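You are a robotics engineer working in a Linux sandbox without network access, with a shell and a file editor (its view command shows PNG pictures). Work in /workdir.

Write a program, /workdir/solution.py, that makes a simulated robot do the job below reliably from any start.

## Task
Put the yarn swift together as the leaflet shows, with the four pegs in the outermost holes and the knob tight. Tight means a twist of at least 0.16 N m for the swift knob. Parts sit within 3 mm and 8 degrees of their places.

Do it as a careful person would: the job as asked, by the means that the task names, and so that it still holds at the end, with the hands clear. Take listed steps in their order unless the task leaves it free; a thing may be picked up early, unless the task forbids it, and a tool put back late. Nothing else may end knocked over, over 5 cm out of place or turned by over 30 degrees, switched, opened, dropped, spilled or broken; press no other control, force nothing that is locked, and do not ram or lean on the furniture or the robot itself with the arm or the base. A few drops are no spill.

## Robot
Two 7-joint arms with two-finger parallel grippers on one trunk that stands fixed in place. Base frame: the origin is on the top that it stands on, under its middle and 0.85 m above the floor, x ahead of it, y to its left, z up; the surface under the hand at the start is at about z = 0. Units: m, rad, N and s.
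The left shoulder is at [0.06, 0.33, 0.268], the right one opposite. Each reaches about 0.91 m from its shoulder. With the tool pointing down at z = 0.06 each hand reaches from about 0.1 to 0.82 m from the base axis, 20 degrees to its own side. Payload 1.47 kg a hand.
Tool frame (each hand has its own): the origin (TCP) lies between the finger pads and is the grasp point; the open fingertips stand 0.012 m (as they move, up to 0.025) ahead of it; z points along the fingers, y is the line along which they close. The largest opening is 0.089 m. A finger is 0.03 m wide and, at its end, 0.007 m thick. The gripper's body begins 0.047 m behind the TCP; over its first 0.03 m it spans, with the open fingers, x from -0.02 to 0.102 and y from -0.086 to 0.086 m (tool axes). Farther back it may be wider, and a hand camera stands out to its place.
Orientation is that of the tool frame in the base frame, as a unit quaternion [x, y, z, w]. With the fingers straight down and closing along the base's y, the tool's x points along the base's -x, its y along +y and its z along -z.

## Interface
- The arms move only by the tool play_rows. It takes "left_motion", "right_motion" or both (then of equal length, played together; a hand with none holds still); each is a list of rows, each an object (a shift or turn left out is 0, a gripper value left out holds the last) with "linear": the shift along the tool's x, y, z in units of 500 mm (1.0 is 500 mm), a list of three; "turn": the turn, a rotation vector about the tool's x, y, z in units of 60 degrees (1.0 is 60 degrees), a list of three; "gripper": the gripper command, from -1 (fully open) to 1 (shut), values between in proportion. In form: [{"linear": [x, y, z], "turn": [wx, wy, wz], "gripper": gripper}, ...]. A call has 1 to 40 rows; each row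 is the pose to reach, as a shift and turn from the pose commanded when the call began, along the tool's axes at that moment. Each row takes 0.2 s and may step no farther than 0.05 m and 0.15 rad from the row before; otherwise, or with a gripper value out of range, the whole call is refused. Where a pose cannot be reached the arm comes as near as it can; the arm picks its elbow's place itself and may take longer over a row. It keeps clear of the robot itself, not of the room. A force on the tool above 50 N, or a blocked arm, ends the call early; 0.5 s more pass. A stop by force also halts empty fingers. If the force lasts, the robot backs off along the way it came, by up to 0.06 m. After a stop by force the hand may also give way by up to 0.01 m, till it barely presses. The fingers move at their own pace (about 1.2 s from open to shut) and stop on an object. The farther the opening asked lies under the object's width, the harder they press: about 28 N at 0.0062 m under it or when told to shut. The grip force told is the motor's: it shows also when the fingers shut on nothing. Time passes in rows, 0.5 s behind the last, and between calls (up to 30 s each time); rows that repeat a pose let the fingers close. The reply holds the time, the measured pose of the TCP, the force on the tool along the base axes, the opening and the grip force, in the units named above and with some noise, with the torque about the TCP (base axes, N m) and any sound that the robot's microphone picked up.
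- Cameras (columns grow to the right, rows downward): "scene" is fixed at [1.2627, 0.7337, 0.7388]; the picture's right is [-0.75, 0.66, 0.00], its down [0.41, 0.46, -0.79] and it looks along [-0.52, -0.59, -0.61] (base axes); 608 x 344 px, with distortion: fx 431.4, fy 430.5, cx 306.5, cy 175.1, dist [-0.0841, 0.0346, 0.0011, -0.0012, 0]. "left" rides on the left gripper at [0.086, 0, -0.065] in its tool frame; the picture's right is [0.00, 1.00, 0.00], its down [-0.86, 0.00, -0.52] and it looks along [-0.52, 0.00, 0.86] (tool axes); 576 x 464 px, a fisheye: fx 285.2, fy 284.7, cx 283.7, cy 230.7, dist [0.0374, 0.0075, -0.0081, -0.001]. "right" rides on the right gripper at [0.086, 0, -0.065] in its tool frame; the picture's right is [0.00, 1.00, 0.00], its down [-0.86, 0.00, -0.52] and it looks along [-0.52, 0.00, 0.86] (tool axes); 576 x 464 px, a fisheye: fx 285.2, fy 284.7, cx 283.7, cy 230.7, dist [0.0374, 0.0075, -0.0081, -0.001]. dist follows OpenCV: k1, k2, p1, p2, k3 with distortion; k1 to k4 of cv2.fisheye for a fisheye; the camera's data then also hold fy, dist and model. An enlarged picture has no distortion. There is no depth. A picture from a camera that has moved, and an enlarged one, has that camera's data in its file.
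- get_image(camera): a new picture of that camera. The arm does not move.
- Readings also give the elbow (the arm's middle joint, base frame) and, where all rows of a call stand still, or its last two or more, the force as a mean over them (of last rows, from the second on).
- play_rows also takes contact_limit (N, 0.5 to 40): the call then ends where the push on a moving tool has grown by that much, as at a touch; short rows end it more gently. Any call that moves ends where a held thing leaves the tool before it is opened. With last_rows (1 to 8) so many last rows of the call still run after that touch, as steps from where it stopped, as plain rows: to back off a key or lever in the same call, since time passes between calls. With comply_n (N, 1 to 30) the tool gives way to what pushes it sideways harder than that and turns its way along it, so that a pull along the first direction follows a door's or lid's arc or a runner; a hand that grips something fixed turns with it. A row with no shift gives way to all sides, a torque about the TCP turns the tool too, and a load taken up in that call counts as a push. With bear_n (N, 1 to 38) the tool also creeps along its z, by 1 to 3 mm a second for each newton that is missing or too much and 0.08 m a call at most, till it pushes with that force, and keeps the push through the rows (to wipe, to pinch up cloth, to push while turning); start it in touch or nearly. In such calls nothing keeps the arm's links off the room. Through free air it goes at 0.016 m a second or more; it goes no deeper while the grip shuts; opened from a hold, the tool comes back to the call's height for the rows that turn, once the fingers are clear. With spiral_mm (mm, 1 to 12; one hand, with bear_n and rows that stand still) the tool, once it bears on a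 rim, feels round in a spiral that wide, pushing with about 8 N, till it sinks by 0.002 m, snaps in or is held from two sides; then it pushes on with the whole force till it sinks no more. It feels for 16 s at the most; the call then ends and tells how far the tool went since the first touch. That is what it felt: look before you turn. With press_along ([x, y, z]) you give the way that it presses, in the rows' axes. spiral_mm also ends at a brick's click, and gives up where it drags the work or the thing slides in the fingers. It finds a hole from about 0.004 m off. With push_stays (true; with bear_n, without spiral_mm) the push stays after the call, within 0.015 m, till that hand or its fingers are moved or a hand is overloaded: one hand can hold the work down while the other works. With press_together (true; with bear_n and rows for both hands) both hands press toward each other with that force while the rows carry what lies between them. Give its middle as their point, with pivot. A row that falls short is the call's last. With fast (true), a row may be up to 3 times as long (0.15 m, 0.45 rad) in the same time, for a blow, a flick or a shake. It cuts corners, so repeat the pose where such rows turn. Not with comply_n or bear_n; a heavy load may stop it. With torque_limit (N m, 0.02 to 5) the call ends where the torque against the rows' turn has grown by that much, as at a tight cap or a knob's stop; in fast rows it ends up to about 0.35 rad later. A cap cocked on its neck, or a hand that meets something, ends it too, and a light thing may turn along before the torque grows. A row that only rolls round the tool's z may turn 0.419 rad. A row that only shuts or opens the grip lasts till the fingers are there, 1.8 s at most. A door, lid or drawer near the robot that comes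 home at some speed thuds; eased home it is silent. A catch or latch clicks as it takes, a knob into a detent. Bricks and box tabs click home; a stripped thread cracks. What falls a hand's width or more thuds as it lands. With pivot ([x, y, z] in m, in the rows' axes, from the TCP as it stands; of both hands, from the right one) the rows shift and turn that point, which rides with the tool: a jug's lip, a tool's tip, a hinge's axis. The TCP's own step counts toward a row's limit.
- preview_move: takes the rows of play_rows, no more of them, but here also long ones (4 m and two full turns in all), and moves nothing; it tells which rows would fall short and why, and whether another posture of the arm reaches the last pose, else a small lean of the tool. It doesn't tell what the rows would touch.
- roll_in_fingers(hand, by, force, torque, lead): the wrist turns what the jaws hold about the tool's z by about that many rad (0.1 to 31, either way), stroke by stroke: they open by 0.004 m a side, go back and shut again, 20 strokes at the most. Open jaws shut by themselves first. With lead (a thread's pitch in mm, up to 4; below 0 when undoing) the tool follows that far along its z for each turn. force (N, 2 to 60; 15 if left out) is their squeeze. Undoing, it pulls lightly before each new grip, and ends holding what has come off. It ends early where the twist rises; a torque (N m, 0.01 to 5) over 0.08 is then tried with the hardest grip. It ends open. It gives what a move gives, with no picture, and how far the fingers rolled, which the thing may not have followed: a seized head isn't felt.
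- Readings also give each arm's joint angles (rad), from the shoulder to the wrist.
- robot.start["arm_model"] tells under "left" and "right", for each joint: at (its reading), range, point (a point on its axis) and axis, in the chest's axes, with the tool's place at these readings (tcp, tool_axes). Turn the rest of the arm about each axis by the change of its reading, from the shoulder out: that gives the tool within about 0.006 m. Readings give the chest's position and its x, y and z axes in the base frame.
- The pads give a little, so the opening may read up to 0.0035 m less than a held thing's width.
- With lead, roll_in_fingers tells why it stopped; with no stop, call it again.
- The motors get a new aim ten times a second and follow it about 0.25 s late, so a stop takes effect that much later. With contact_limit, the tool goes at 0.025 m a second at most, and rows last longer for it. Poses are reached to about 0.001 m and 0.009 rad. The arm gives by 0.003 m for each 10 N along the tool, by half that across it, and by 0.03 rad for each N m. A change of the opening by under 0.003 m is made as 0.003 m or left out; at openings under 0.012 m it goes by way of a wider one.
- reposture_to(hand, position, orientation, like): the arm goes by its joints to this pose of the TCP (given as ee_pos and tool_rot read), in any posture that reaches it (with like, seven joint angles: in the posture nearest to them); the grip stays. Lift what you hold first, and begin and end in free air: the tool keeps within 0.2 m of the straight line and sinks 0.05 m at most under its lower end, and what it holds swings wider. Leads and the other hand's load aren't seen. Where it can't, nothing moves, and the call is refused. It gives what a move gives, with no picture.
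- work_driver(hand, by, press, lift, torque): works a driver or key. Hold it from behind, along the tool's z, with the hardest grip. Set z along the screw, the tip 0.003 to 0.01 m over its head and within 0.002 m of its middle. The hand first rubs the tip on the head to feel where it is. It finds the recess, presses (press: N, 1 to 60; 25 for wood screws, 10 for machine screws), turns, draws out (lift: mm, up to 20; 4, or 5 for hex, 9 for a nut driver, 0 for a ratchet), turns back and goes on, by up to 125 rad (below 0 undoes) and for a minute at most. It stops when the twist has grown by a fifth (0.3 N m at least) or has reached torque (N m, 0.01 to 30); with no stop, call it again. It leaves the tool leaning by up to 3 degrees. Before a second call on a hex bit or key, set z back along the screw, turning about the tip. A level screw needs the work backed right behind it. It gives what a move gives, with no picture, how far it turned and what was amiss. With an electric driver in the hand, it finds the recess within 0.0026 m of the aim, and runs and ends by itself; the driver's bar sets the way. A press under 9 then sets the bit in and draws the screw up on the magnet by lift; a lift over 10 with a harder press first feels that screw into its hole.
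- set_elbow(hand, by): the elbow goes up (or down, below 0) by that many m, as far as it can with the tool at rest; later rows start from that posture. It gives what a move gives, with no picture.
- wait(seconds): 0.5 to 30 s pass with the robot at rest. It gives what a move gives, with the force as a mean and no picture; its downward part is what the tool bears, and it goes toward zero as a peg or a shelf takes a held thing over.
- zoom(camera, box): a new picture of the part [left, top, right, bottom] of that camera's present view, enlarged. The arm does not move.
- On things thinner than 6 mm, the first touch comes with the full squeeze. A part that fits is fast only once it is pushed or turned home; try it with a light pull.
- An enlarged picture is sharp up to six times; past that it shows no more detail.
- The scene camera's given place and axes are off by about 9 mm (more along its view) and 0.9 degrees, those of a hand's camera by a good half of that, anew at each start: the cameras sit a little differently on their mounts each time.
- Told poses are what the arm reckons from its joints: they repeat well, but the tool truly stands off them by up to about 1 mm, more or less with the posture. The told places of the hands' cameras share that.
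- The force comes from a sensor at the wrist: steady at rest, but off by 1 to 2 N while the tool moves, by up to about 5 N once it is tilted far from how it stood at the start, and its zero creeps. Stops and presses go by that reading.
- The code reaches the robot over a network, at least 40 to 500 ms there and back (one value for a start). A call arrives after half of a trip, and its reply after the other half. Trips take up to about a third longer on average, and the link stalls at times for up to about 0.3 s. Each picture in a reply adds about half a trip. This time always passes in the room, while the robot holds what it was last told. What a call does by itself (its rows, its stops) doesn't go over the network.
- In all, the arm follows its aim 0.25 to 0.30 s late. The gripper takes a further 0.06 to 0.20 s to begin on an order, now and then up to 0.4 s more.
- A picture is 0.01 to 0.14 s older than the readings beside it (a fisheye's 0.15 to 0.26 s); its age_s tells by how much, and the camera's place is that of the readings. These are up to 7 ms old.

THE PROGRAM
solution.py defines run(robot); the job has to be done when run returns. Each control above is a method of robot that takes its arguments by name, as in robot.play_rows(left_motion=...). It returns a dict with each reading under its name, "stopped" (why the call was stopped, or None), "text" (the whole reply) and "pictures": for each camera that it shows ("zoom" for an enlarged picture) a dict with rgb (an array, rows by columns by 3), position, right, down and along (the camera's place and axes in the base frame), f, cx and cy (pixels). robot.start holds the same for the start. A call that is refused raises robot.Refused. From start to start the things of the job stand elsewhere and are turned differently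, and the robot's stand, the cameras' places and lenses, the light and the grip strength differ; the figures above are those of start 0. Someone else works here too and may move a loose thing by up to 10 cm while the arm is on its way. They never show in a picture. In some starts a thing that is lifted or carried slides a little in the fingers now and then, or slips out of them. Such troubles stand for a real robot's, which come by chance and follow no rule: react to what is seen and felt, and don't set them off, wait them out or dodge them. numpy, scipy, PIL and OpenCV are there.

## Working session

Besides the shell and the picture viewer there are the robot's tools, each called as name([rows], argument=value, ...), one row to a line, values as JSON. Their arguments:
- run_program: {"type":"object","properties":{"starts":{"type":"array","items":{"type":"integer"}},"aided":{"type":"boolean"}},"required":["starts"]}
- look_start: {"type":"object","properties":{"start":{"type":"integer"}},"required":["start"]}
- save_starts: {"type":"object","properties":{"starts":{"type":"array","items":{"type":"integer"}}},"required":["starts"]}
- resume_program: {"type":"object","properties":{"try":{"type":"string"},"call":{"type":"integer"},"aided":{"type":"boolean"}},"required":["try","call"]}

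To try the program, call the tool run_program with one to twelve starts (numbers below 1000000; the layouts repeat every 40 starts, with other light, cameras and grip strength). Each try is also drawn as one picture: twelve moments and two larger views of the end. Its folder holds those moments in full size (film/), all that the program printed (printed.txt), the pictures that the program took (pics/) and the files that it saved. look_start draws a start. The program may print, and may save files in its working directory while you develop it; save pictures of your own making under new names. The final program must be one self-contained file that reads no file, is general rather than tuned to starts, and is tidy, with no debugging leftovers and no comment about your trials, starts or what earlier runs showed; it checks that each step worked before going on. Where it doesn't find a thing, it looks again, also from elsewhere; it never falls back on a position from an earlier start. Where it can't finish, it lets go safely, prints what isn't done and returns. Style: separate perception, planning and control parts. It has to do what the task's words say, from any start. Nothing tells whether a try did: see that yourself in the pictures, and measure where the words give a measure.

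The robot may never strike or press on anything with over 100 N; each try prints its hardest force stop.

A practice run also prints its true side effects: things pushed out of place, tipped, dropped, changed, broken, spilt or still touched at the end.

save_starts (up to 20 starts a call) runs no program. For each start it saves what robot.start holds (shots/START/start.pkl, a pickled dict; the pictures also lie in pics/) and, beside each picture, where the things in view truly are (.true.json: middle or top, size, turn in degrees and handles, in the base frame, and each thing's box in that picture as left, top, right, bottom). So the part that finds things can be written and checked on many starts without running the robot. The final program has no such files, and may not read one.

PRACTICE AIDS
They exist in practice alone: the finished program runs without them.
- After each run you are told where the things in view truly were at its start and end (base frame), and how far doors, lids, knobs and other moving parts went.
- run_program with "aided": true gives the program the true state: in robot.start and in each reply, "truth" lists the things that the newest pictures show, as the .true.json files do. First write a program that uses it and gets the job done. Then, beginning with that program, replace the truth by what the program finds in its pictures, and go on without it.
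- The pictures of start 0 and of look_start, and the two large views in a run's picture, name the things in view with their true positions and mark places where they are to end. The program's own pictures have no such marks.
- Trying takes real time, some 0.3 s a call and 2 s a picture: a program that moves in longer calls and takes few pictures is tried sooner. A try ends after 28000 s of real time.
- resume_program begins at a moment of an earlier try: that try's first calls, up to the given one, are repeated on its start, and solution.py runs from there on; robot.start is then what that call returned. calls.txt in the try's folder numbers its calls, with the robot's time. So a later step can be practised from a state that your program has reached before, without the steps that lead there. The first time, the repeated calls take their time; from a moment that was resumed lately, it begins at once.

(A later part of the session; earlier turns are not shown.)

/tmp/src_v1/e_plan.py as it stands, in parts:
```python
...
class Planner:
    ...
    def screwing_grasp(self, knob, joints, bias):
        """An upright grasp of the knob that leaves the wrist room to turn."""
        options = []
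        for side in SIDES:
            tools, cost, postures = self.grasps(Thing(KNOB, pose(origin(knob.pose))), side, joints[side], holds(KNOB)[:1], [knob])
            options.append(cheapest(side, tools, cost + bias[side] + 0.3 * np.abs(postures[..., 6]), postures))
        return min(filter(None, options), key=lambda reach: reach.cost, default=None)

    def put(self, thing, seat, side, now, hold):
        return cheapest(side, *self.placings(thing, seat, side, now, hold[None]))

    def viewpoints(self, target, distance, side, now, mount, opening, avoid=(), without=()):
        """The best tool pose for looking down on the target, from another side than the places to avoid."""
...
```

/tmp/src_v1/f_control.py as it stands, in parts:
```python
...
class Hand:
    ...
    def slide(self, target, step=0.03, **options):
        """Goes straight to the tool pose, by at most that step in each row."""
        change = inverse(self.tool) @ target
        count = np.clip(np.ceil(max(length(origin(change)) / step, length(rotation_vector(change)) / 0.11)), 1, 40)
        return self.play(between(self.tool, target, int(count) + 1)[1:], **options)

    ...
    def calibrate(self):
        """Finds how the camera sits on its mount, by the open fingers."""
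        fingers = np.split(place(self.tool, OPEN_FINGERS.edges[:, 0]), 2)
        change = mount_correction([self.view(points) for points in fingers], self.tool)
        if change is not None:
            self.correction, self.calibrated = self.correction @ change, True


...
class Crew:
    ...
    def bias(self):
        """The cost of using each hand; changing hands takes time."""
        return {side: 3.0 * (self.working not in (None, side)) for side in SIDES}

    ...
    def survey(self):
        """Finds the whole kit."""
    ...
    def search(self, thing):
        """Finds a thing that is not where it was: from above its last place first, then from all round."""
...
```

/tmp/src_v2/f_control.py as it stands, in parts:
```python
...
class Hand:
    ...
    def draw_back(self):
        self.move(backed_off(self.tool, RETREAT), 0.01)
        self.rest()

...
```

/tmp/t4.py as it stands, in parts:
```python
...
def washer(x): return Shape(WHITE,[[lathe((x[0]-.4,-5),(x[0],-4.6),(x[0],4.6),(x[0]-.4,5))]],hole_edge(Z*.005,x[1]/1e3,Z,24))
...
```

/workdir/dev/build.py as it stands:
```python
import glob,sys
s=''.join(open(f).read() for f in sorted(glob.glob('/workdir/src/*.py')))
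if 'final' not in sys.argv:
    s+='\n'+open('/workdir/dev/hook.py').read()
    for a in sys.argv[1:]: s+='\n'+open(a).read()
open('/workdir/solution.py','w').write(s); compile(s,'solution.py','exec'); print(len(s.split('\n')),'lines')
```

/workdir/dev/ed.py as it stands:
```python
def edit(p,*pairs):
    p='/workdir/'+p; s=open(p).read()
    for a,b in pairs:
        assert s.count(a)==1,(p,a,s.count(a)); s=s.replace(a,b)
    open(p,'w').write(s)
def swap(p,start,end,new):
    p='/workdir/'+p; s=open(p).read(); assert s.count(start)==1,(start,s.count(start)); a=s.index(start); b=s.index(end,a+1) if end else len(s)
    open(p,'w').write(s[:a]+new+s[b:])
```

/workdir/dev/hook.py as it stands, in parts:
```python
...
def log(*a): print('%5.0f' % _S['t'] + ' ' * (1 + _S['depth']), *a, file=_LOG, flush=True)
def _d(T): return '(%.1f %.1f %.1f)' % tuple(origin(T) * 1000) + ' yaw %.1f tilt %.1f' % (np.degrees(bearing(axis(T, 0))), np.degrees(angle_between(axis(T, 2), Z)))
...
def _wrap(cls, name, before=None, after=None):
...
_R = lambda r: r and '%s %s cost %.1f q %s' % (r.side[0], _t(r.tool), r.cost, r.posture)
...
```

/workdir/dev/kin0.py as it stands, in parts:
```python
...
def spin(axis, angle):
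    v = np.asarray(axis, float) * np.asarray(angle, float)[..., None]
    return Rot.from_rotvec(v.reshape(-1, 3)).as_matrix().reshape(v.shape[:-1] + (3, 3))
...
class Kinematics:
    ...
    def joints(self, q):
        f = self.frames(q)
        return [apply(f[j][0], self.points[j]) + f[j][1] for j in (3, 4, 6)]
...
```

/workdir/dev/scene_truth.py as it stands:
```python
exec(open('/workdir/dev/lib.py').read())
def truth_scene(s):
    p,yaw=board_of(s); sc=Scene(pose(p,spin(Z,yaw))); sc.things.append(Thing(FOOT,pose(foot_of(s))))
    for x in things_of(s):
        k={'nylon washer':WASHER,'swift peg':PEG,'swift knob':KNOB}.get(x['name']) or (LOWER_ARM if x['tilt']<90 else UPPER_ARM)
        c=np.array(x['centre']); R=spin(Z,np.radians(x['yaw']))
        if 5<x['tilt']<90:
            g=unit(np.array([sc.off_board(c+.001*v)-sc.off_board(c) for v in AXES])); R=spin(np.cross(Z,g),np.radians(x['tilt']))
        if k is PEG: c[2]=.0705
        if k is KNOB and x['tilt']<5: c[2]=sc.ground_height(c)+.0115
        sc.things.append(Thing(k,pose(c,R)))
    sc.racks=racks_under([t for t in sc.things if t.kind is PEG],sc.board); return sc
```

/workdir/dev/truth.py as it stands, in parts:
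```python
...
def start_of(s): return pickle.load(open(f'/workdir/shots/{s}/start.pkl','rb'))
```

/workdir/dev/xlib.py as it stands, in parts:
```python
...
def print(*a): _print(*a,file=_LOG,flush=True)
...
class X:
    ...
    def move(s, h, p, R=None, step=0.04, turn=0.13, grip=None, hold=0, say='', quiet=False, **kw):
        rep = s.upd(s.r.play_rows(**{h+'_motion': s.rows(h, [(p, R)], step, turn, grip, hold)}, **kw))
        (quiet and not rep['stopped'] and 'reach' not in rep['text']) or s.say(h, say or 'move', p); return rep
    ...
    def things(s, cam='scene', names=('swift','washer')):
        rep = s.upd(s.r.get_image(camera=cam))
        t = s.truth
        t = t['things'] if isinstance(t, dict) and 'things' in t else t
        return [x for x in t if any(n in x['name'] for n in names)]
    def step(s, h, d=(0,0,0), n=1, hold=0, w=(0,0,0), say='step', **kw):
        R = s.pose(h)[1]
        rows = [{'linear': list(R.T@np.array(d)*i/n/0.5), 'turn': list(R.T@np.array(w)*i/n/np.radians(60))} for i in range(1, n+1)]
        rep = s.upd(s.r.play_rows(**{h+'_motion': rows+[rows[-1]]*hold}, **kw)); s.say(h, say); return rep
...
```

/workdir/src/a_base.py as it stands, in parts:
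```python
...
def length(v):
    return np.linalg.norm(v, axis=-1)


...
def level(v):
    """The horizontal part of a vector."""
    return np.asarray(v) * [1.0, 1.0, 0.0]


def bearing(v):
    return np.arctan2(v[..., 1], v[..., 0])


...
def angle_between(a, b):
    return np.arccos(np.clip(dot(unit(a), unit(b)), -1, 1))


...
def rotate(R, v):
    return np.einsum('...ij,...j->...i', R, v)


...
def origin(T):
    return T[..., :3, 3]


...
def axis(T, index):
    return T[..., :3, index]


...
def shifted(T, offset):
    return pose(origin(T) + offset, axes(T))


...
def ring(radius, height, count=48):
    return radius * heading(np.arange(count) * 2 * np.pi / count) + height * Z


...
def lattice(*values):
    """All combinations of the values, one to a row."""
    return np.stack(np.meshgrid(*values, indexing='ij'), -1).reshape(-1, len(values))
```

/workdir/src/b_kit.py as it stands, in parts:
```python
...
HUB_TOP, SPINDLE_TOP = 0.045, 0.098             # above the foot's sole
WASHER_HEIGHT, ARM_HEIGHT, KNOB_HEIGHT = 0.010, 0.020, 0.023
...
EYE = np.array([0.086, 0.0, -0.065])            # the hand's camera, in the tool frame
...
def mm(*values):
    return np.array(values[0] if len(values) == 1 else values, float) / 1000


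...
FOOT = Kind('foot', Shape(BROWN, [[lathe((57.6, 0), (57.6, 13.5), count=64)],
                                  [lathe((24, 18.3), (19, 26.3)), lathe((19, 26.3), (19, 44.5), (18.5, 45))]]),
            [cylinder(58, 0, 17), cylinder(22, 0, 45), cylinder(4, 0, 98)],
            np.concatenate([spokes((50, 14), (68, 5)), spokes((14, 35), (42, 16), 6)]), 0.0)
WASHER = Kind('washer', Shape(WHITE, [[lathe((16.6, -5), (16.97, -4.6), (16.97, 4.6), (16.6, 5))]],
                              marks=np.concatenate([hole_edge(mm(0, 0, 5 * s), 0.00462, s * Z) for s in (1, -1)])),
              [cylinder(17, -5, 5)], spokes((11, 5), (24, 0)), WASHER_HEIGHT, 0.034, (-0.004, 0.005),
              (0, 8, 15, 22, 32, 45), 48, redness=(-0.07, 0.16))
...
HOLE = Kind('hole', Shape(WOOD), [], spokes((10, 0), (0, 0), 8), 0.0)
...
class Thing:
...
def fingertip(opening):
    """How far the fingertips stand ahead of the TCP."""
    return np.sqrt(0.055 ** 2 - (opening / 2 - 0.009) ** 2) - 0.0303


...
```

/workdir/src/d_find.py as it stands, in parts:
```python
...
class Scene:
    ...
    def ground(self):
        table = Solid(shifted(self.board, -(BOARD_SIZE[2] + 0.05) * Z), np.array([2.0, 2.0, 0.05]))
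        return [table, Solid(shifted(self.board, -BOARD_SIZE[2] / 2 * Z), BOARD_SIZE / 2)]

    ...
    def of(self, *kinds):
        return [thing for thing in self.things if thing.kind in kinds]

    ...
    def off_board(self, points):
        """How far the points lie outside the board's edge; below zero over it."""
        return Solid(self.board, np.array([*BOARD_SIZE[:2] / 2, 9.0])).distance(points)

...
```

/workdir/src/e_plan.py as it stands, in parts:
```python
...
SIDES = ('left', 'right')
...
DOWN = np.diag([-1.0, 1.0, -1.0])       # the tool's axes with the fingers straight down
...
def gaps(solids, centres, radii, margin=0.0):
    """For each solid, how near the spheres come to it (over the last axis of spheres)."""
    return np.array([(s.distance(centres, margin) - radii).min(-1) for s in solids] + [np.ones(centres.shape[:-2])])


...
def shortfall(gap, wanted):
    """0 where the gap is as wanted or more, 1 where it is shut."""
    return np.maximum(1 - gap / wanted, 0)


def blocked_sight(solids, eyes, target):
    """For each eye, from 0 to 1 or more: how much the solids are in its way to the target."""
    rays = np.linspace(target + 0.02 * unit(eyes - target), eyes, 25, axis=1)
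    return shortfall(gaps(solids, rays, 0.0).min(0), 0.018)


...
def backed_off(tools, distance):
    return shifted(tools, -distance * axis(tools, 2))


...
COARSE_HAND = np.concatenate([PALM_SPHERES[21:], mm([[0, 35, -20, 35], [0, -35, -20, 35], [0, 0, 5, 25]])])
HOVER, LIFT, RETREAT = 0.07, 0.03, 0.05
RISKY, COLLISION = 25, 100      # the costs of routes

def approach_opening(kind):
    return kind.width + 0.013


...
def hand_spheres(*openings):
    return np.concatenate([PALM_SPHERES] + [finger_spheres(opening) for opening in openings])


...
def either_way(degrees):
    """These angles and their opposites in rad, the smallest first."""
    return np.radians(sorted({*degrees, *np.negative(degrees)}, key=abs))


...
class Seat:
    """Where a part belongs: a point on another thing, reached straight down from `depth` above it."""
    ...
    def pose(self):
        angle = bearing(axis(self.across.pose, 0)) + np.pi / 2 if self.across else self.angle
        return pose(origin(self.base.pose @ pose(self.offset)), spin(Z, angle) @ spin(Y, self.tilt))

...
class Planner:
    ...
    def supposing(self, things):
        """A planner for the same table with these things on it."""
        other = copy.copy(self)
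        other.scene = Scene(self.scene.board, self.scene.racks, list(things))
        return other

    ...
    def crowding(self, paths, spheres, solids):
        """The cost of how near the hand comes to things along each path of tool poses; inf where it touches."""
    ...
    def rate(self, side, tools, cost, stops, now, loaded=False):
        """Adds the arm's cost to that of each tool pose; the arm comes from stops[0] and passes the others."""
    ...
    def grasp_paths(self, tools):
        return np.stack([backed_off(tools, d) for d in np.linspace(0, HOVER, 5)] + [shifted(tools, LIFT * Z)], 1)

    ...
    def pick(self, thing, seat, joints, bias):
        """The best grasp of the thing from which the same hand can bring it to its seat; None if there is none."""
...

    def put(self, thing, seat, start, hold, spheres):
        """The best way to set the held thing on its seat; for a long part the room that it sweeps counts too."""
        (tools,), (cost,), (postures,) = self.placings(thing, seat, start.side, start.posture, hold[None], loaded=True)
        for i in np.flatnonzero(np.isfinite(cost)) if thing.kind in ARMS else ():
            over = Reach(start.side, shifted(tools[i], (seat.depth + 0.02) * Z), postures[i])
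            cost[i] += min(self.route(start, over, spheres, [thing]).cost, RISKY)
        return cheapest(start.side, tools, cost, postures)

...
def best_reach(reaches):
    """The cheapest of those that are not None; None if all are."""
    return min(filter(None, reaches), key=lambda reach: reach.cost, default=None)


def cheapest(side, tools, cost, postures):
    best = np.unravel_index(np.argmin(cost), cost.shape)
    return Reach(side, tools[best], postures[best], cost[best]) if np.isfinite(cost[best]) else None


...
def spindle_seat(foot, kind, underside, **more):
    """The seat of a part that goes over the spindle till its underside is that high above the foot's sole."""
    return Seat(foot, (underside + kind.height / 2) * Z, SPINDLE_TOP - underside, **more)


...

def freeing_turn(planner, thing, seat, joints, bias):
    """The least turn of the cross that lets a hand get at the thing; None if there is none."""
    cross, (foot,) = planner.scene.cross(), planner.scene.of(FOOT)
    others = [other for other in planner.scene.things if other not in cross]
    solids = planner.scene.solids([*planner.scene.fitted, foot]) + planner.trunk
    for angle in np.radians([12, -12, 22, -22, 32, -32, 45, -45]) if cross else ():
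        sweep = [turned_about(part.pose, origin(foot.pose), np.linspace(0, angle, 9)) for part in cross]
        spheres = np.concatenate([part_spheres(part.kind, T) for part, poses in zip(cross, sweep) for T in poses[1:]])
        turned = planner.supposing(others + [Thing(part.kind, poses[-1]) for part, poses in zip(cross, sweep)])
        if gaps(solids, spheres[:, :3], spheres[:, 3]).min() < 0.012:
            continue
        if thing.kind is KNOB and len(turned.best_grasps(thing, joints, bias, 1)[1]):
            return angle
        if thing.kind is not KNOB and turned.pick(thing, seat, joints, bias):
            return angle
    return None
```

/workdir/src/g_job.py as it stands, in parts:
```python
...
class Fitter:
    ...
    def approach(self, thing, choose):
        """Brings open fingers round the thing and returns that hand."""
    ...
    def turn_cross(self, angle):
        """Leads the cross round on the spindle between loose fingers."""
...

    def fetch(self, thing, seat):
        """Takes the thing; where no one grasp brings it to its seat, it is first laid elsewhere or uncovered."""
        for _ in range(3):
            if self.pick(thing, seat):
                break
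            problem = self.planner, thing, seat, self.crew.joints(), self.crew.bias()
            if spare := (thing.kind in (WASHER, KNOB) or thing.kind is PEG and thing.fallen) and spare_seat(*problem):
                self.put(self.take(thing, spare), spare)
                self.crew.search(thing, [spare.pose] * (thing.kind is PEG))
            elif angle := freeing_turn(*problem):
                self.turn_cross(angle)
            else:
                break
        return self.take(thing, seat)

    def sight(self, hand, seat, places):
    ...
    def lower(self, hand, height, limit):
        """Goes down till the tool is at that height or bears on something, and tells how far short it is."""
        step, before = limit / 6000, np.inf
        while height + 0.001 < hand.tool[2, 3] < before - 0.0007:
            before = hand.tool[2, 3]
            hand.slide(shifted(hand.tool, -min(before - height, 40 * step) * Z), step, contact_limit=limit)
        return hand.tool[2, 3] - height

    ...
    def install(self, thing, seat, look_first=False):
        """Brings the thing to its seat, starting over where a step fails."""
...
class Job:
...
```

```bash
cd /workdir && cat > /tmp/p10.py <<'E'
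exec(open('/workdir/dev/ed.py').read())
edit('src/e_plan.py',
('''    def put(self, thing, seat, start, hold, spheres):
''','''    def hooking(self, washer, shift, joints, bias):
        """A tool pose with the corner of one finger over the washer's hole, from which it can draw it by the shift."""
        opening, solids = approach_opening(WASHER), self.scene.solids([washer])
        lean, finger, yaw = lattice(either_way((25, 35, 45, 55)), [1, -1], np.radians(np.arange(0, 360, 7.5))).T
        R = spin(Z, yaw) @ spin(Y, lean) @ DOWN
        corner = np.outer(-0.0145 * np.sign(lean), X) + np.outer(finger * (opening / 2 + 0.0035), Y)
        tools = pose(origin(washer.pose) + WASHER_HEIGHT / 2 * Z - rotate(R, corner + fingertip(opening) * Z), R)
        hooked = shifted(tools, -HOOK_DEPTH * Z)
        paths = np.concatenate([shifted(hooked[:, None], np.linspace(0, 1, 4)[:, None] * shift),
                                self.grasp_paths(tools), self.grasp_paths(shifted(tools, shift))], 1)
        cost = self.crowding(paths, hand_spheres(opening), solids) + 3 * (np.abs(lean) - np.pi / 4) ** 2
        cost += 3 * blocked_sight(solids, origin(backed_off(tools, HOVER) @ pose(EYE)), origin(washer.pose)) ** 2
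        stops = [backed_off(tools, HOVER), shifted(tools, shift)]
        return best_reach(cheapest(side, tools, *self.rate(side, tools, cost + bias[side], stops, joints[side]))
                          for side in SIDES)

    def put(self, thing, seat, start, hold, spheres):
'''),
('''HOVER, LIFT, RETREAT = 0.07, 0.03, 0.05
''','''HOVER, LIFT, RETREAT, HOOK_DEPTH = 0.07, 0.03, 0.05, 0.003
'''),
('''def freeing_turn(planner, thing, seat, joints, bias):
''','''def freeing_shift(planner, washer, seat, joints, bias):
    """The level shift by which a finger can draw the washer to where a hand gets at it; None if there is none."""
    scene, start = planner.scene, origin(washer.pose)
    others, solids = [other for other in scene.things if other is not washer], scene.solids([washer])
    shifts = np.concatenate([ring(radius, 0.0, 24) for radius in mm(15, 30, 50, 75)])
    ways = start + np.linspace(0, 1, 9)[:, None] * shifts[:, None]
    low, high = (gaps(solids, ways[..., None, :] + height * Z, WASHER.width / 2).min(0) for height in (0.0, 0.06))
    from_edge = scene.off_board(ways[:, -1]) * np.sign(scene.off_board(start))
    from_shoulder = np.min([length(ways[:, -1] - arm.shoulder) for arm in planner.arms.values()], axis=0)
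    cost = (6 * shortfall(low[:, -1], 0.025) + 6 * shortfall(high[:, -1], 0.07) + 6 * shortfall(from_edge, 0.02)
            + 20 * length(shifts) + 20 * np.maximum(from_shoulder - 0.65, 0))
    cost[(low.min(1) < min(low[0, 0], 0.004) - 0.001) | (from_edge < 0)] = np.inf
    for best in np.argsort(cost)[:min(np.isfinite(cost).sum(), 10)]:
        moved = Thing(WASHER, shifted(washer.pose, shifts[best]))
        if (planner.hooking(washer, shifts[best], joints, bias)
                and planner.supposing([moved, *others]).pick(moved, seat, joints, bias)):
            return shifts[best]
    return None


def freeing_turn(planner, thing, seat, joints, bias):
'''))
edit('src/g_job.py',
('''    def fetch(self, thing, seat):
''','''    def drag(self, washer, shift):
        """Hooks the corner of a finger into the washer's hole and draws it along the ground."""
        hand = self.approach(washer, lambda: self.planner.hooking(washer, shift, self.crew.joints(), self.crew.bias()))
        start = hand.tool
        self.lower(hand, start[2, 3] - 2 * HOOK_DEPTH, 3.0)
        hand.slide(shifted(hand.tool, shift), 0.002, contact_limit=10)
        washer.pose = shifted(washer.pose, level(origin(hand.tool) - origin(start)))
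        hand.move(shifted(hand.tool, 0.012 * Z), 0.004)
        hand.draw_back()
        self.crew.search(washer)

    def fetch(self, thing, seat):
'''),
('''                self.turn_cross(angle)
            else:
''','''                self.turn_cross(angle)
            elif thing.kind is WASHER and (shift := freeing_shift(*problem)) is not None:
                self.drag(thing, shift)
            else:
'''))
E
python3 /tmp/p10.py && cat dev/lib.py | head -20 && cat > /tmp/t11.py <<'E'
exec(open('/workdir/dev/scene_truth.py').read())
import sys,pickle
part=int(sys.argv[1])
bad=[(31,'washer',np.array([.786,.142,.014]),0,0)]+pickle.load(open('/tmp/bad0.pkl','rb'))+pickle.load(open('/tmp/bad1.pkl','rb'))
for s,name,p,g,_ in bad[part::2]:
    if name!='washer': continue
    st=start_of(s); sc=truth_scene(s); P=Planner(st,sc); J={h:np.array(st[h+'_joint angles']) for h in SIDES}; bias={'left':0,'right':3} if s not in B else {'left':3,'right':0}
    foot=sc.things[0]; W=min(sc.of(WASHER),key=lambda t:length(origin(t.pose)-p)); W.pose=pose(p)
    seat=spindle_seat(foot,WASHER,HUB_TOP); t=time.time()
    sh=freeing_shift(P,W,seat,J,bias); r=sh is not None and P.hooking(W,sh,J,bias)
    print(s,(p*1000).round(),None if sh is None else (sh*1000).round(),r and '%s cost %.1f lean %.0f toward %.0f cam %.2f'%(r.side,r.cost,np.degrees(angle_between(axis(r.tool,2),-Z)),np.degrees(bearing(-axis(r.tool,2))),axis(r.tool,0)[2]),'%.1fs'%(time.time()-t),flush=True)
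E
(OMP_NUM_THREADS=1 python3 /tmp/t11.py 0 > /tmp/o1.txt 2>&1 & OMP_NUM_THREADS=1 python3 /tmp/t11.py 1 > /tmp/o2.txt 2>&1; wait); cat /tmp/o1.txt /tmp/o2.txt
```

```text
import glob as _g
for _f in sorted(_g.glob('/workdir/src/*.py')): exec(compile(open(_f).read(),_f,'exec'))
exec('\n'.join(open('/workdir/dev/dims.py').read().split('\n')[1:])); exec(open('/workdir/dev/truth.py').read())
import time
31 [786. 142.  14.] [-50.   0.   0.] left cost 1.9 lean 35 toward -165 cam 0.57 2.4s
0 [714. 236.  14.] [ 26. -15.   0.] left cost 3.6 lean 35 toward 105 cam 0.57 2.5s
8 [828. 244.  14.] [-13.  -7.   0.] left cost 5.6 lean 45 toward 105 cam 0.71 3.0s
16 [846. 242.  14.] [-75.   0.   0.] left cost 7.7 lean 45 toward 105 cam 0.71 5.2s
28 [841. 140.  14.] [-75.   0.   0.] left cost 3.2 lean 45 toward -165 cam -0.71 2.3s
3 [ 241. -234.   14.] [-8. 29.  0.] right cost 14.6 lean 25 toward -120 cam 0.42 5.7s
11 [830. 242.  14.] [-14.  -4.   0.] left cost 5.7 lean 45 toward 105 cam 0.71 2.6s
19 [841. 243.  14.] [-14.  -4.   0.] left cost 6.8 lean 45 toward 105 cam 0.71 1.3s
39 [821. 229.  14.] [-75.   0.   0.] left cost 11.7 lean 35 toward 120 cam 0.57 2.0s
0 [841. 237.  14.] [-75.   0.   0.] left cost 9.5 lean 55 toward 105 cam 0.82 2.7s
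8 [790. 139.  14.] [-50.   0.   0.] left cost 1.9 lean 35 toward -173 cam 0.57 2.4s
14 [812. 245.  14.] [-48. -13.   0.] left cost 3.7 lean 35 toward 112 cam 0.57 2.7s
18 [792. 146.  14.] [-50.   0.   0.] left cost 2.1 lean 35 toward -165 cam -0.57 2.2s
28 [711. 242.  14.] [ 26. -15.   0.] left cost 3.9 lean 25 toward 105 cam 0.42 2.2s
34 [826. 142.  14.] [-75.   0.   0.] left cost 2.5 lean 45 toward -165 cam -0.71 2.2s
11 [840. 228.  14.] None False 2.8s
17 [800. 141.  14.] [-50.   0.   0.] left cost 2.0 lean 35 toward -165 cam -0.57 2.4s
31 [841. 144.  14.] [-72. -19.   0.] left cost 3.7 lean 45 toward -165 cam 0.71 2.6s
```

```bash
cd /workdir && cat > /tmp/t12.py <<'E'
exec(open('/workdir/dev/scene_truth.py').read())
s=11; p=np.array([.840,.228,.014])
st=start_of(s); sc=truth_scene(s); P=Planner(st,sc); J={h:np.array(st[h+'_joint angles']) for h in SIDES}; bias={'left':0,'right':3}
foot=sc.things[0]; W=min(sc.of(WASHER),key=lambda t:length(origin(t.pose)-p)); seat=spindle_seat(foot,WASHER,HUB_TOP)
for sh in mm([[0,0,0],[0,12,0],[-10,10,0],[-20,10,0],[-30,8,0],[-50,0,0],[-50,10,0],[-75,0,0],[-75,10,0]]):
    W.pose=pose(p); r=P.hooking(W,sh,J,bias); W.pose=pose(p+sh); k=P.pick(W,seat,J,bias)
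    print(sh*1000, r and round(r.cost,1), k and round(k.cost,1))
E
python3 /tmp/t12.py; cat dev/drop.py; sed -n 60,90p dev/hook.py | cut -c1-200
```

```text
[0. 0. 0.] None None
[ 0. 12.  0.] None None
[-10.  10.   0.] None None
[-20.  10.   0.] None 15.9
[-30.   8.   0.] None 13.6
[-50.   0.   0.] None 10.2
[-50.  10.   0.] None 9.5
[-75.   0.   0.] None 6.0
[-75.  10.   0.] None 6.4
import random as _random
_dropped, _plain_take, _rng = [], Fitter.take, _random.Random()
DROPS = {'peg': 4}
def _take(self, thing, seat):
    hand = _plain_take(self, thing, seat)
    if not _dropped: _rng.seed(str(hand.joints.round(2)))
    if thing not in _dropped and sum(t.kind is thing.kind for t in _dropped) < DROPS.get(thing.kind.name, 0):
        _dropped.append(thing)
        d = np.array([_rng.uniform(-.004, .004), _rng.uniform(-.004, .004), _rng.uniform(0.0, 0.05)])
        hand.move(shifted(hand.tool, d)); log('DROP', thing.kind.name, _d(thing.pose))
        for g in (1 - 2 * (thing.kind.width + 0.012) / FULL_OPENING, 1): hand.link.call('play_rows', **{hand.side + '_motion': [{'gripper': g}]})
        hand.rest()
    return hand
Fitter.take = _take
_wrap(Planner, 'parking', None, lambda s, r, *a: _R(r))
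_wrap(Crew, 'route', None, lambda s, r, h, goal: 'cost %.1f %s to %s' % (r.cost, 'z ' + '/'.join('%.2f' % x.tool[2, 3] for x in r.stops) if r.stops else 'straight', _t(goal.tool)))
_wrap(Crew, 'measure_hold', None, lambda s, r, h: 'hold %s pitch %.1f' % (origin(h.hold) * 1000, np.degrees(np.arcsin(axis(h.hold, 2)[0]))))
_wrap(Hand, 'line_up', None, lambda s, r, target, point=np.zeros(3), **k: (origin(s.tool @ pose(point)) - origin(target @ pose(point))) * 1000)
_wrap(Fitter, 'lower', None, lambda s, r, *a: 'short %.1f' % (r * 1000))
_wrap(Fitter, 'find_on_seat', None, lambda s, r, h, t, seat: '%s %s %s' % (r, seat.bears(t), (origin(t.pose) - origin(seat.pose)) * 1000))
_wrap(Fitter, 'put_back', lambda s, h: '')
_wrap(Crew, 'check_swift', lambda s: '')
_wrap(Crew, 'survey', None, lambda s, r: '; '.join(t.kind.name[-6:] + _d(t.pose) for t in s.scene.things))
_wrap(Planner, 'sidestep', None, lambda s, r, *a: _R(r))
_wrap(Fitter, 'is_held_sideways', None, lambda s, r, h: r); _wrap(Fitter, 'turn_cross', lambda s, a: a); _wrap(Planner, 'lookout', None, lambda s, r, reach, *a: r and (origin(r.tool) - origin(reach.to
_wrap(Fitter, 'hover'); _wrap(Fitter, 'take'); _wrap(Fitter, 'put')
_run = run
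def run(robot):
    try: _run(robot)
    except Exception: log(traceback.format_exc()); print(traceback.format_exc()[-600:])
    finally:
        pickle.dump(_S['fits'], open('fits.pkl', 'wb')); log('END real %.0f s, %d pictures' % (_time.time() - _S['t0'], _S['pic']), {k: (v[0], round(v[1])) for k, v in _S.get('use', {}).items()}, 'cpu
```

```bash
cd /workdir && cat > dev/tight.py <<'E'
_wrap(Fitter, 'drag', lambda s, w, sh: '%s by %s' % (_d(w.pose), sh * 1000), lambda s, r, w, sh: _d(w.pose))
_wrap(Planner, 'hooking', None, lambda s, r, *a: _R(r))
def _do(self):
    crew, scene, fitter = self.crew, self.scene, self.fitter
    for hand in crew.hands.values(): hand.calibrate()
    crew.survey(); foot, = scene.of(FOOT)
    first, second = sorted(scene.of(WASHER), key=lambda w: length(origin(w.pose) - origin(foot.pose)))
    self.step(first, spindle_seat(foot, WASHER, HUB_TOP))
    at = lambda p: Seat(Thing(HOLE, pose(np.array([*p, scene.board[2, 3]]))), WASHER_HEIGHT / 2 * Z, 0.0, 0.0005)
    cases = [((.76, .138), (.835, .139)), ((.755, .238), (.828, .240)), ((.74, .225), (.711, .242))]
    if foot.pose[1, 3] < 0: cases = [((.233, -.205), (.241, -.234))]
    fitter.install(second, at(cases[0][0]))
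    for (via, target), nxt in zip(cases, [c[0] for c in cases[1:]] + [cases[0][0]]):
        log('CASE', target)
        try: fitter.drag(second, level(np.array([*target, 0]) - origin(second.pose)))
        except Trouble as t: log('could not set up', t)
        fitter.install(second, at(nxt))
Job.do = _do
E
python3 dev/build.py dev/tight.py
```

```text
2506 lines
```

run_program(starts=[271,43], aided=true)

```text
start 271: the program ran to its end; ended at 466 s after 325 calls; force stops 0; side effects: none; picture: runs/035_start271/film.png
truly, at the start (base frame, m): swift arm middle [0.75, 0.282, 0.019], turned 180.0 degrees; swift arm middle [0.55, 0.34, 0.019], turned -180.0 degrees; nylon washer middle [0.745, 0.157, 0.014], turned 180.0 degrees; nylon washer middle [0.411, 0.113, 0.013], turned -32.0 degrees; swift peg middle [0.875, 0.187, 0.071], turned 180.0 degrees; swift peg middle [0.805, 0.187, 0.071], turned 180.0 degrees; swift peg middle [0.495, 0.187, 0.071], turned 180.0 degrees; swift peg middle [0.425, 0.187, 0.071], turned 180.0 degrees; swift knob middle [0.503, 0.267, 0.021], turned 159.0 degrees; label printer power switch middle [0.44, -0.19, 0.073], turned to -7.0 degrees (shut -7.0, open 7.0); parcel scale tare button middle [0.555, -0.164, 0.019], slid to -0.0 (shut 0.0, open 0.002); label printer print button middle [0.345, -0.19, 0.07], slid to -0.0 (shut 0.0, open 0.002); label printer lid middle [0.39, -0.266, 0.095], turned to -0.0 degrees (shut 0.0, open 100.0); label printer middle [0.39, -0.205, 0.034], turned -180.0 degrees; parcel scale middle [0.61, -0.25, 0.009], turned 180.0 degrees; eyelet press lever middle [0.17, 0.055, 0.299], turned to -0.0 degrees (shut 0.0, open 50.0)
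truly, at the end (base frame, m): swift arm middle [0.75, 0.282, 0.019], turned -180.0 degrees; swift arm middle [0.55, 0.34, 0.019], turned -180.0 degrees; nylon washer middle [0.651, 0.187, 0.059], turned 156.0 degrees; nylon washer middle [0.76, 0.138, 0.014], turned -10.0 degrees; swift peg middle [0.875, 0.187, 0.071], turned -180.0 degrees; swift peg middle [0.805, 0.187, 0.071], turned -180.0 degrees; swift peg middle [0.495, 0.187, 0.071], turned -180.0 degrees; swift peg middle [0.425, 0.187, 0.071], turned -180.0 degrees; swift knob middle [0.503, 0.267, 0.021], turned 159.0 degrees; swift foot middle [0.65, 0.187, 0.058], turned -180.0 degrees; label printer lid middle [0.39, -0.266, 0.095], turned to -0.0 degrees (shut 0.0, open 100.0); swift kit board middle [0.65, 0.242, 0.016], turned -180.0 degrees; label printer plug middle [0.23, -0.399, 0.12], turned -180.0 degrees; label printer power switch middle [0.44, -0.19, 0.073], turned to -7.0 degrees (shut -7.0, open 7.0); label printer print button middle [0.345, -0.19, 0.07], slid to -0.0 (shut 0.0, open 0.002); label printer middle [0.39, -0.205, 0.034], turned -180.0 degrees
truly, parts that move: label printer power switch turns from -7 (shut) to 7 (open) degrees: -7 at the start, -7 to -7 on the way, -7 at the end; parcel scale tare button slides from 0 (shut) to 2 (open) mm: -0 at the start, -0 to -0 on the way, -0 at the end; label printer print button slides from 0 (shut) to 2 (open) mm: -0 at the start, -0 to -0 on the way, -0 at the end; label printer lid turns from 0 (shut) to 100 (open) degrees: -0 at the start, -0 to -0 on the way, -0 at the end; eyelet press lever turns from 0 (shut) to 50 (open) degrees: -0 at the start, -0 to -0 on the way, -0 at the end; eyelet press ram slides from 0 (shut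) to 22 (open) mm: -0 at the start, -0 to -0 on the way, -0 at the end; work table second drawer slides from 0 (shut) to 296 (open) mm: 0 at the start, 0 to 0 on the way, 0 at the end
Trying again: reposture_to was refused: it found no way there; nothing moved.

start 43: the program ran to its end; ended at 215 s after 171 calls; force stops 0; side effects: none; picture: runs/035_start43/film.png
truly, at the start (base frame, m): swift arm middle [0.19, -0.235, 0.019], turned -45.0 degrees; swift arm middle [0.29, -0.417, 0.019], turned -45.0 degrees; nylon washer middle [0.267, -0.147, 0.014], turned -28.0 degrees; nylon washer middle [0.581, -0.388, 0.013], turned 35.0 degrees; swift peg middle [0.168, -0.079, 0.071], turned -45.0 degrees; swift peg middle [0.218, -0.129, 0.071], turned -45.0 degrees; swift peg middle [0.437, -0.348, 0.071], turned -45.0 degrees; swift peg middle [0.486, -0.397, 0.071], turned -45.0 degrees; swift knob middle [0.47, -0.286, 0.021], turned -83.0 degrees; parcel scale tare button middle [0.643, -0.057, 0.019], slid to -0.0 (shut 0.0, open 0.002); swift foot middle [0.327, -0.238, 0.058], turned -45.0 degrees; parcel scale middle [0.665, 0.042, 0.009], turned -45.0 degrees; label printer power switch middle [0.742, -0.12, 0.073], turned to -7.0 degrees (shut -7.0, open 7.0); swift kit board middle [0.288, -0.277, 0.016], turned -45.0 degrees; eyelet press lever middle [0.76, -0.485, 0.299], turned to -0.0 degrees (shut 0.0, open 50.0); yarn swift leaflet middle [0.453, 0.269, 0.133], turned -46.0 degrees
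truly, at the end (base frame, m): swift arm middle [0.19, -0.235, 0.019], turned -45.0 degrees; swift arm middle [0.29, -0.417, 0.019], turned -45.0 degrees; nylon washer middle [0.327, -0.238, 0.059], turned 11.0 degrees; nylon washer middle [0.232, -0.204, 0.014], turned 177.0 degrees; swift peg middle [0.168, -0.079, 0.071], turned -45.0 degrees; swift peg middle [0.218, -0.129, 0.071], turned -45.0 degrees; swift peg middle [0.437, -0.348, 0.071], turned -45.0 degrees; swift peg middle [0.486, -0.397, 0.071], turned -45.0 degrees; swift knob middle [0.47, -0.286, 0.021], turned -83.0 degrees; swift foot middle [0.327, -0.238, 0.058], turned -45.0 degrees; swift kit board middle [0.288, -0.277, 0.016], turned -45.0 degrees; eyelet press lever middle [0.76, -0.485, 0.299], turned to -0.0 degrees (shut 0.0, open 50.0)
truly, parts that move: parcel scale tare button slides from 0 (shut) to 2 (open) mm: -0 at the start, -0 to -0 on the way, -0 at the end; label printer power switch turns from -7 (shut) to 7 (open) degrees: -7 at the start, -7 to -7 on the way, -7 at the end; eyelet press lever turns from 0 (shut) to 50 (open) degrees: -0 at the start, -0 to -0 on the way, -0 at the end; label printer lid turns from 0 (shut) to 100 (open) degrees: -0 at the start, -0 to -0 on the way, -0 at the end; label printer print button slides from 0 (shut) to 2 (open) mm: -0 at the start, -0 to -0 on the way, -0 at the end; eyelet press ram slides from 0 (shut) to 22 (open) mm: -0 at the start, -0 to -0 on the way, -0 at the end; knitting machine needle ring turns from 0 (shut) to 360 (open) degrees: -0 at the start, -0 to -0 on the way, -0 at the end
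```

```bash
cd /workdir; for s in 035_start271 035_start43; do echo == $s; awk '/ drag /{on=!on; print; next} on && (/\. play/ || /lower/ || /hooking/ || /!!/){print} /CASE|could not|REFUSED|install/{print}' runs/$s/log.txt | cut -c1-170; done
```

```text
== 035_start271
   27  install === washer (744.3 157.3 13.0) yaw 0.0 tilt 0.0
   81  install === washer (411.0 113.1 11.5) yaw -5.2 tilt 29.6
  124  CASE (0.835, 0.139)
  124  drag (760.0 137.6 14.0) yaw 37.8 tilt 0.5 by [75.    1.37 -0.  ]
  124    hooking -> l (769 112 46) yaw 22 lean -35 cost 2.1 q [ 0.2   0.75  0.29  1.49 -1.04  0.72 -1.62]
  134    . play l [0.7687, 0.1126, 0.0453] F [1.3, -0.6, 2.4] w 0.0468   
  137     . play l [0.7687, 0.1123, 0.0429] F [0.8, -0.9, 3.3] w 0.0468  stopped in row 10 (left hand): the force on the tool changed 
  139     . play l [0.7688, 0.1122, 0.0426] F [0.9, -1.0, 3.1] w 0.0468  stopped in row 6 (left hand): the force on the tool changed  
  139   lower -> short 3.3
  143    . play l [0.7932, 0.1121, 0.0442] F [0.7, -1.2, 4.8] w 0.0468  stopped in row 15 (left hand): the force on the tool changed 
  152  drag -> (783.3 137.2 13.7) yaw 0.0 tilt 0.0
  152  install === washer (783.3 137.2 13.7) yaw 0.0 tilt 0.0
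  179    REFUSED reposture_to it found no way there; nothing moved
  179    REFUSED reposture_to it found no way there; nothing moved
  179    REFUSED reposture_to it found no way there; nothing moved
  181    REFUSED reposture_to it found no way there; nothing moved
  181    REFUSED reposture_to it found no way there; nothing moved
  185    REFUSED reposture_to it found no way there; nothing moved
  200  CASE (0.828, 0.24)
  200  drag (755.1 238.5 14.0) yaw -90.2 tilt 0.3 by [72.9   1.51 -0.  ]
  200    hooking -> l (728 241 45) yaw -262 lean 45 cost 5.3 q [-0.45  0.89  0.42  1.34  0.53  1.05 -1.9 ]
  216    . play l [0.7271, 0.2414, 0.0444] F [-1.2, -0.9, -2.0] w 0.0477   
  219     . play l [0.7276, 0.2415, 0.0418] F [-1.1, -1.1, -1.4] w 0.0477  stopped in row 11 (left hand): the force on the tool changed 
  221     . play l [0.7274, 0.2415, 0.0416] F [-1.3, -0.9, -0.8] w 0.0477  stopped in row 6 (left hand): the force on the tool changed  
  221   lower -> short 3.2
  229    . play l [0.7999, 0.2431, 0.0421] F [-2.6, -0.5, -0.5] w 0.0471   
  240  drag -> (827.8 241.2 13.4) yaw 0.0 tilt 0.0
  240  install === washer (827.8 241.2 13.4) yaw 0.0 tilt 0.0
  240   drag (827.8 241.2 13.4) yaw 0.0 tilt 0.0 by [14.49 -3.88  0.  ]
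  240     hooking -> l (799 244 43) yaw -255 lean 55 cost 8.5 q [-0.38  1.13  0.34  1.    0.74  1.13 -1.9 ]
  261     . play l [0.7989, 0.2439, 0.0432] F [-1.1, -1.1, -1.8] w 0.0468   
  264      . play l [0.7991, 0.2436, 0.0411] F [-1.0, -1.7, -1.2] w 0.0468  stopped in row 11 (left hand): the force on the tool changed 
  266      . play l [0.7987, 0.2445, 0.041] F [-1.3, -1.5, -0.7] w 0.0468  stopped in row 6 (left hand): the force on the tool changed  
  266    lower -> short 3.8
  268     . play l [0.813, 0.2402, 0.041] F [-1.3, -1.2, -1.4] w 0.0468   
  279   drag -> (841.3 238.9 13.8) yaw 0.0 tilt 0.0
  279   drag (841.3 238.9 13.8) yaw 0.0 tilt 0.0 by [-75.   0.   0.]
  279     hooking -> l (814 238 45) yaw -255 lean 45 cost 8.1 q [-0.3   1.16  0.36  0.86  0.51  1.12 -1.69]
  300     . play l [0.8128, 0.2378, 0.0449] F [-0.9, -0.6, -2.0] w 0.0471   
  303      . play l [0.8137, 0.2377, 0.0418] F [-1.4, -0.7, -0.7] w 0.0471  stopped in row 12 (left hand): the force on the tool changed 
  304      . play l [0.8132, 0.2377, 0.0417] F [-0.5, -1.1, -0.9] w 0.0471  stopped in row 6 (left hand): the force on the tool changed  
  304    lower -> short 2.8
  313     . play l [0.7383, 0.2391, 0.0426] F [1.1, -1.0, 1.2] w 0.0477   
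  322   drag -> (765.7 241.7 13.8) yaw 0.0 tilt 0.0
  360  CASE (0.711, 0.242)
  360  drag (740.1 225.2 14.0) yaw -180.0 tilt 0.4 by [-29.07  16.85  -0.  ]
  360    hooking -> l (767 229 46) yaw -75 lean -25 cost 4.2 q [-0.28  0.91  0.43  1.18  0.1   0.99  1.76]
  374    . play l [0.7677, 0.2284, 0.0452] F [-0.5, -0.2, -1.3] w 0.0468   
  377     . play l [0.7674, 0.2283, 0.0439] F [-0.7, 0.0, -0.5] w 0.0468  stopped in row 8 (left hand): the force on the tool changed  
  378     . play l [0.7675, 0.2284, 0.0439] F [-0.4, 0.0, -0.7] w 0.0468  stopped in row 6 (left hand): the force on the tool changed  
  378   lower -> short 4.7
  382    . play l [0.738, 0.2449, 0.0435] F [-0.5, -0.5, -0.9] w 0.0468   
  392  drag -> (711.5 240.0 13.6) yaw 0.0 tilt 0.0
  392  install === washer (711.5 240.0 13.6) yaw 0.0 tilt 0.0
  392   drag (711.5 240.0 13.6) yaw 0.0 tilt 0.0 by [ 25.98 -15.     0.  ]
  392     hooking -> l (737 249 45) yaw -262 lean 45 cost 3.7 q [-0.42  0.93  0.38  1.26  0.55  1.1  -1.9 ]
  413     . play l [0.7364, 0.2485, 0.0456] F [-1.0, -0.8, -2.1] w 0.0468   
  416      . play l [0.737, 0.2485, 0.0421] F [-1.4, -0.6, -1.1] w 0.0468  stopped in row 13 (left hand): the force on the tool changed 
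  418      . play l [0.7369, 0.2487, 0.0418] F [-1.5, -0.8, -1.6] w 0.0468  stopped in row 5 (left hand): the force on the tool changed  
  418    lower -> short 2.2
  422     . play l [0.7626, 0.2343, 0.0429] F [-3.2, 0.7, 1.8] w 0.0471   
  430   drag -> (735.3 225.9 13.6) yaw 0.0 tilt 0.0
== 035_start43
   28  install === washer (267.8 -146.9 13.4) yaw 0.0 tilt 0.0
   75  install === washer (584.6 -388.2 9.8) yaw -7.9 tilt 29.1
  119  CASE (0.241, -0.234)
  119  drag (232.8 -205.1 14.0) yaw -172.8 tilt 0.4 by [  8.23 -28.87  -0.  ]
  119    hooking -> r (211 -189 46) yaw -120 lean 25 cost 14.6 q [ 0.61 -0.73 -0.34  2.99 -3.01 -0.51  2.31]
  136    . play r [0.2102, -0.1917, 0.0543] F [-0.1, 0.2, 0.0] w 0.0464   
  138    hooking -> r (212 -188 45) yaw -120 lean 25 cost 13.3 q [ 0.62 -0.72 -0.34  2.99 -3.01 -0.51  2.31]
  152    . play r [0.2068, -0.196, 0.0639] F [0.0, 0.0, -0.1] w 0.0464   
  154    hooking -> r (211 -188 46) yaw -120 lean 25 cost 13.5 q [ 0.62 -0.72 -0.34  2.99 -3.01 -0.51  2.31]
  166    . play r [0.2082, -0.1947, 0.0626] F [0.0, -0.1, 0.1] w 0.0464   
  167  drag !! Trouble the fingers did not get round the washer
  167  could not set up the fingers did not get round the washer
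  167  install === washer (233.2 -204.6 13.8) yaw -172.8 tilt 0.0
```

```bash
cd /workdir && cat > /tmp/p11.py <<'E'
exec(open('/workdir/dev/ed.py').read())
swap('src/e_plan.py','''    for best in np.argsort(cost)[:min(np.isfinite(cost).sum(), 10)]:''','''def freeing_turn(''','''    options = []
    for shift in shifts[np.argsort(cost)[:min(np.isfinite(cost).sum(), 12)]]:
        moved, hook = Thing(WASHER, shifted(washer.pose, shift)), planner.hooking(washer, shift, joints, bias)
        if hook:
            onward = planner.supposing([moved, *others]).pick(moved, seat, joints, bias)
            options.append((hook.cost + (onward.cost if onward else 100), shift))
    return min(options, key=lambda option: option[0])[1] if options else None


''')
E
python3 /tmp/p11.py && (OMP_NUM_THREADS=1 python3 /tmp/t11.py 0 > /tmp/o1.txt 2>&1 & OMP_NUM_THREADS=1 python3 /tmp/t11.py 1 > /tmp/o2.txt 2>&1; wait); cat /tmp/o1.txt /tmp/o2.txt; awk 'length>120' src/*.py; grep -n "def freeing_shift" -A24 src/e_plan.py
```

```text
31 [786. 142.  14.] [-48. -13.   0.] left cost 1.8 lean 35 toward -165 cam 0.57 23.2s
0 [714. 236.  14.] [30.  0.  0.] left cost 2.4 lean 35 toward 98 cam 0.57 20.8s
8 [828. 244.  14.] [-75.   0.   0.] left cost 7.9 lean 45 toward 105 cam 0.71 14.9s
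16 [846. 242.  14.] [-75.   0.   0.] left cost 7.7 lean 45 toward 105 cam 0.71 14.5s
28 [841. 140.  14.] [-75.   0.   0.] left cost 3.2 lean 45 toward -165 cam -0.71 17.3s
3 [ 241. -234.   14.] [ 8. 13.  0.] right cost 5.5 lean 35 toward 15 cam 0.57 42.4s
11 [830. 242.  14.] [-75.   0.   0.] left cost 7.7 lean 45 toward 105 cam 0.71 15.9s
19 [841. 243.  14.] [-75.   0.   0.] left cost 6.8 lean 45 toward 105 cam 0.71 14.0s
39 [821. 229.  14.] [-50.   0.   0.] left cost 5.4 lean 45 toward 105 cam 0.71 18.1s
0 [841. 237.  14.] [-75.   0.   0.] left cost 9.5 lean 55 toward 105 cam 0.82 11.2s
8 [790. 139.  14.] [-48. -13.   0.] left cost 1.8 lean 35 toward -173 cam 0.57 23.5s
14 [812. 245.  14.] [-48. -13.   0.] left cost 3.7 lean 35 toward 112 cam 0.57 15.0s
18 [792. 146.  14.] [-43. -25.   0.] left cost 2.0 lean 35 toward -165 cam -0.57 24.0s
28 [711. 242.  14.] [30.  0.  0.] left cost 2.6 lean 35 toward 90 cam 0.57 20.6s
34 [826. 142.  14.] [-72. -19.   0.] left cost 2.4 lean 45 toward -165 cam -0.71 19.8s
11 [840. 228.  14.] None False 3.4s
17 [800. 141.  14.] [-72. -19.   0.] left cost 2.0 lean 35 toward -165 cam -0.57 23.2s
31 [841. 144.  14.] [-72. -19.   0.] left cost 3.7 lean 45 toward -165 cam 0.71 16.6s
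696:def freeing_shift(planner, washer, seat, joints, bias):
697-    """The level shift by which a finger can draw the washer to where a hand gets at it; None if there is none."""
698-    scene, start = planner.scene, origin(washer.pose)
699-    others, solids = [other for other in scene.things if other is not washer], scene.solids([washer])
700-    shifts = np.concatenate([ring(radius, 0.0, 24) for radius in mm(15, 30, 50, 75)])
701-    ways = start + np.linspace(0, 1, 9)[:, None] * shifts[:, None]
702-    low, high = (gaps(solids, ways[..., None, :] + height * Z, WASHER.width / 2).min(0) for height in (0.0, 0.06))
703-    from_edge = scene.off_board(ways[:, -1]) * np.sign(scene.off_board(start))
704-    from_shoulder = np.min([length(ways[:, -1] - arm.shoulder) for arm in planner.arms.values()], axis=0)
705-    cost = (6 * shortfall(low[:, -1], 0.025) + 6 * shortfall(high[:, -1], 0.07) + 6 * shortfall(from_edge, 0.02)
706-            + 20 * length(shifts) + 20 * np.maximum(from_shoulder - 0.65, 0))
707-    cost[(low.min(1) < min(low[0, 0], 0.004) - 0.001) | (from_edge < 0)] = np.inf
708-    options = []
709-    for shift in shifts[np.argsort(cost)[:min(np.isfinite(cost).sum(), 12)]]:
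710-        moved, hook = Thing(WASHER, shifted(washer.pose, shift)), planner.hooking(washer, shift, joints, bias)
711-        if hook:
712-            onward = planner.supposing([moved, *others]).pick(moved, seat, joints, bias)
713-            options.append((hook.cost + (onward.cost if onward else 100), shift))
714-    return min(options, key=lambda option: option[0])[1] if options else None
715-
716-
717-def freeing_turn(planner, thing, seat, joints, bias):
718-    """The least turn of the cross that lets a hand get at the thing; None if there is none."""
719-    cross, (foot,) = planner.scene.cross(), planner.scene.of(FOOT)
720-    others = [other for other in planner.scene.things if other not in cross]
```

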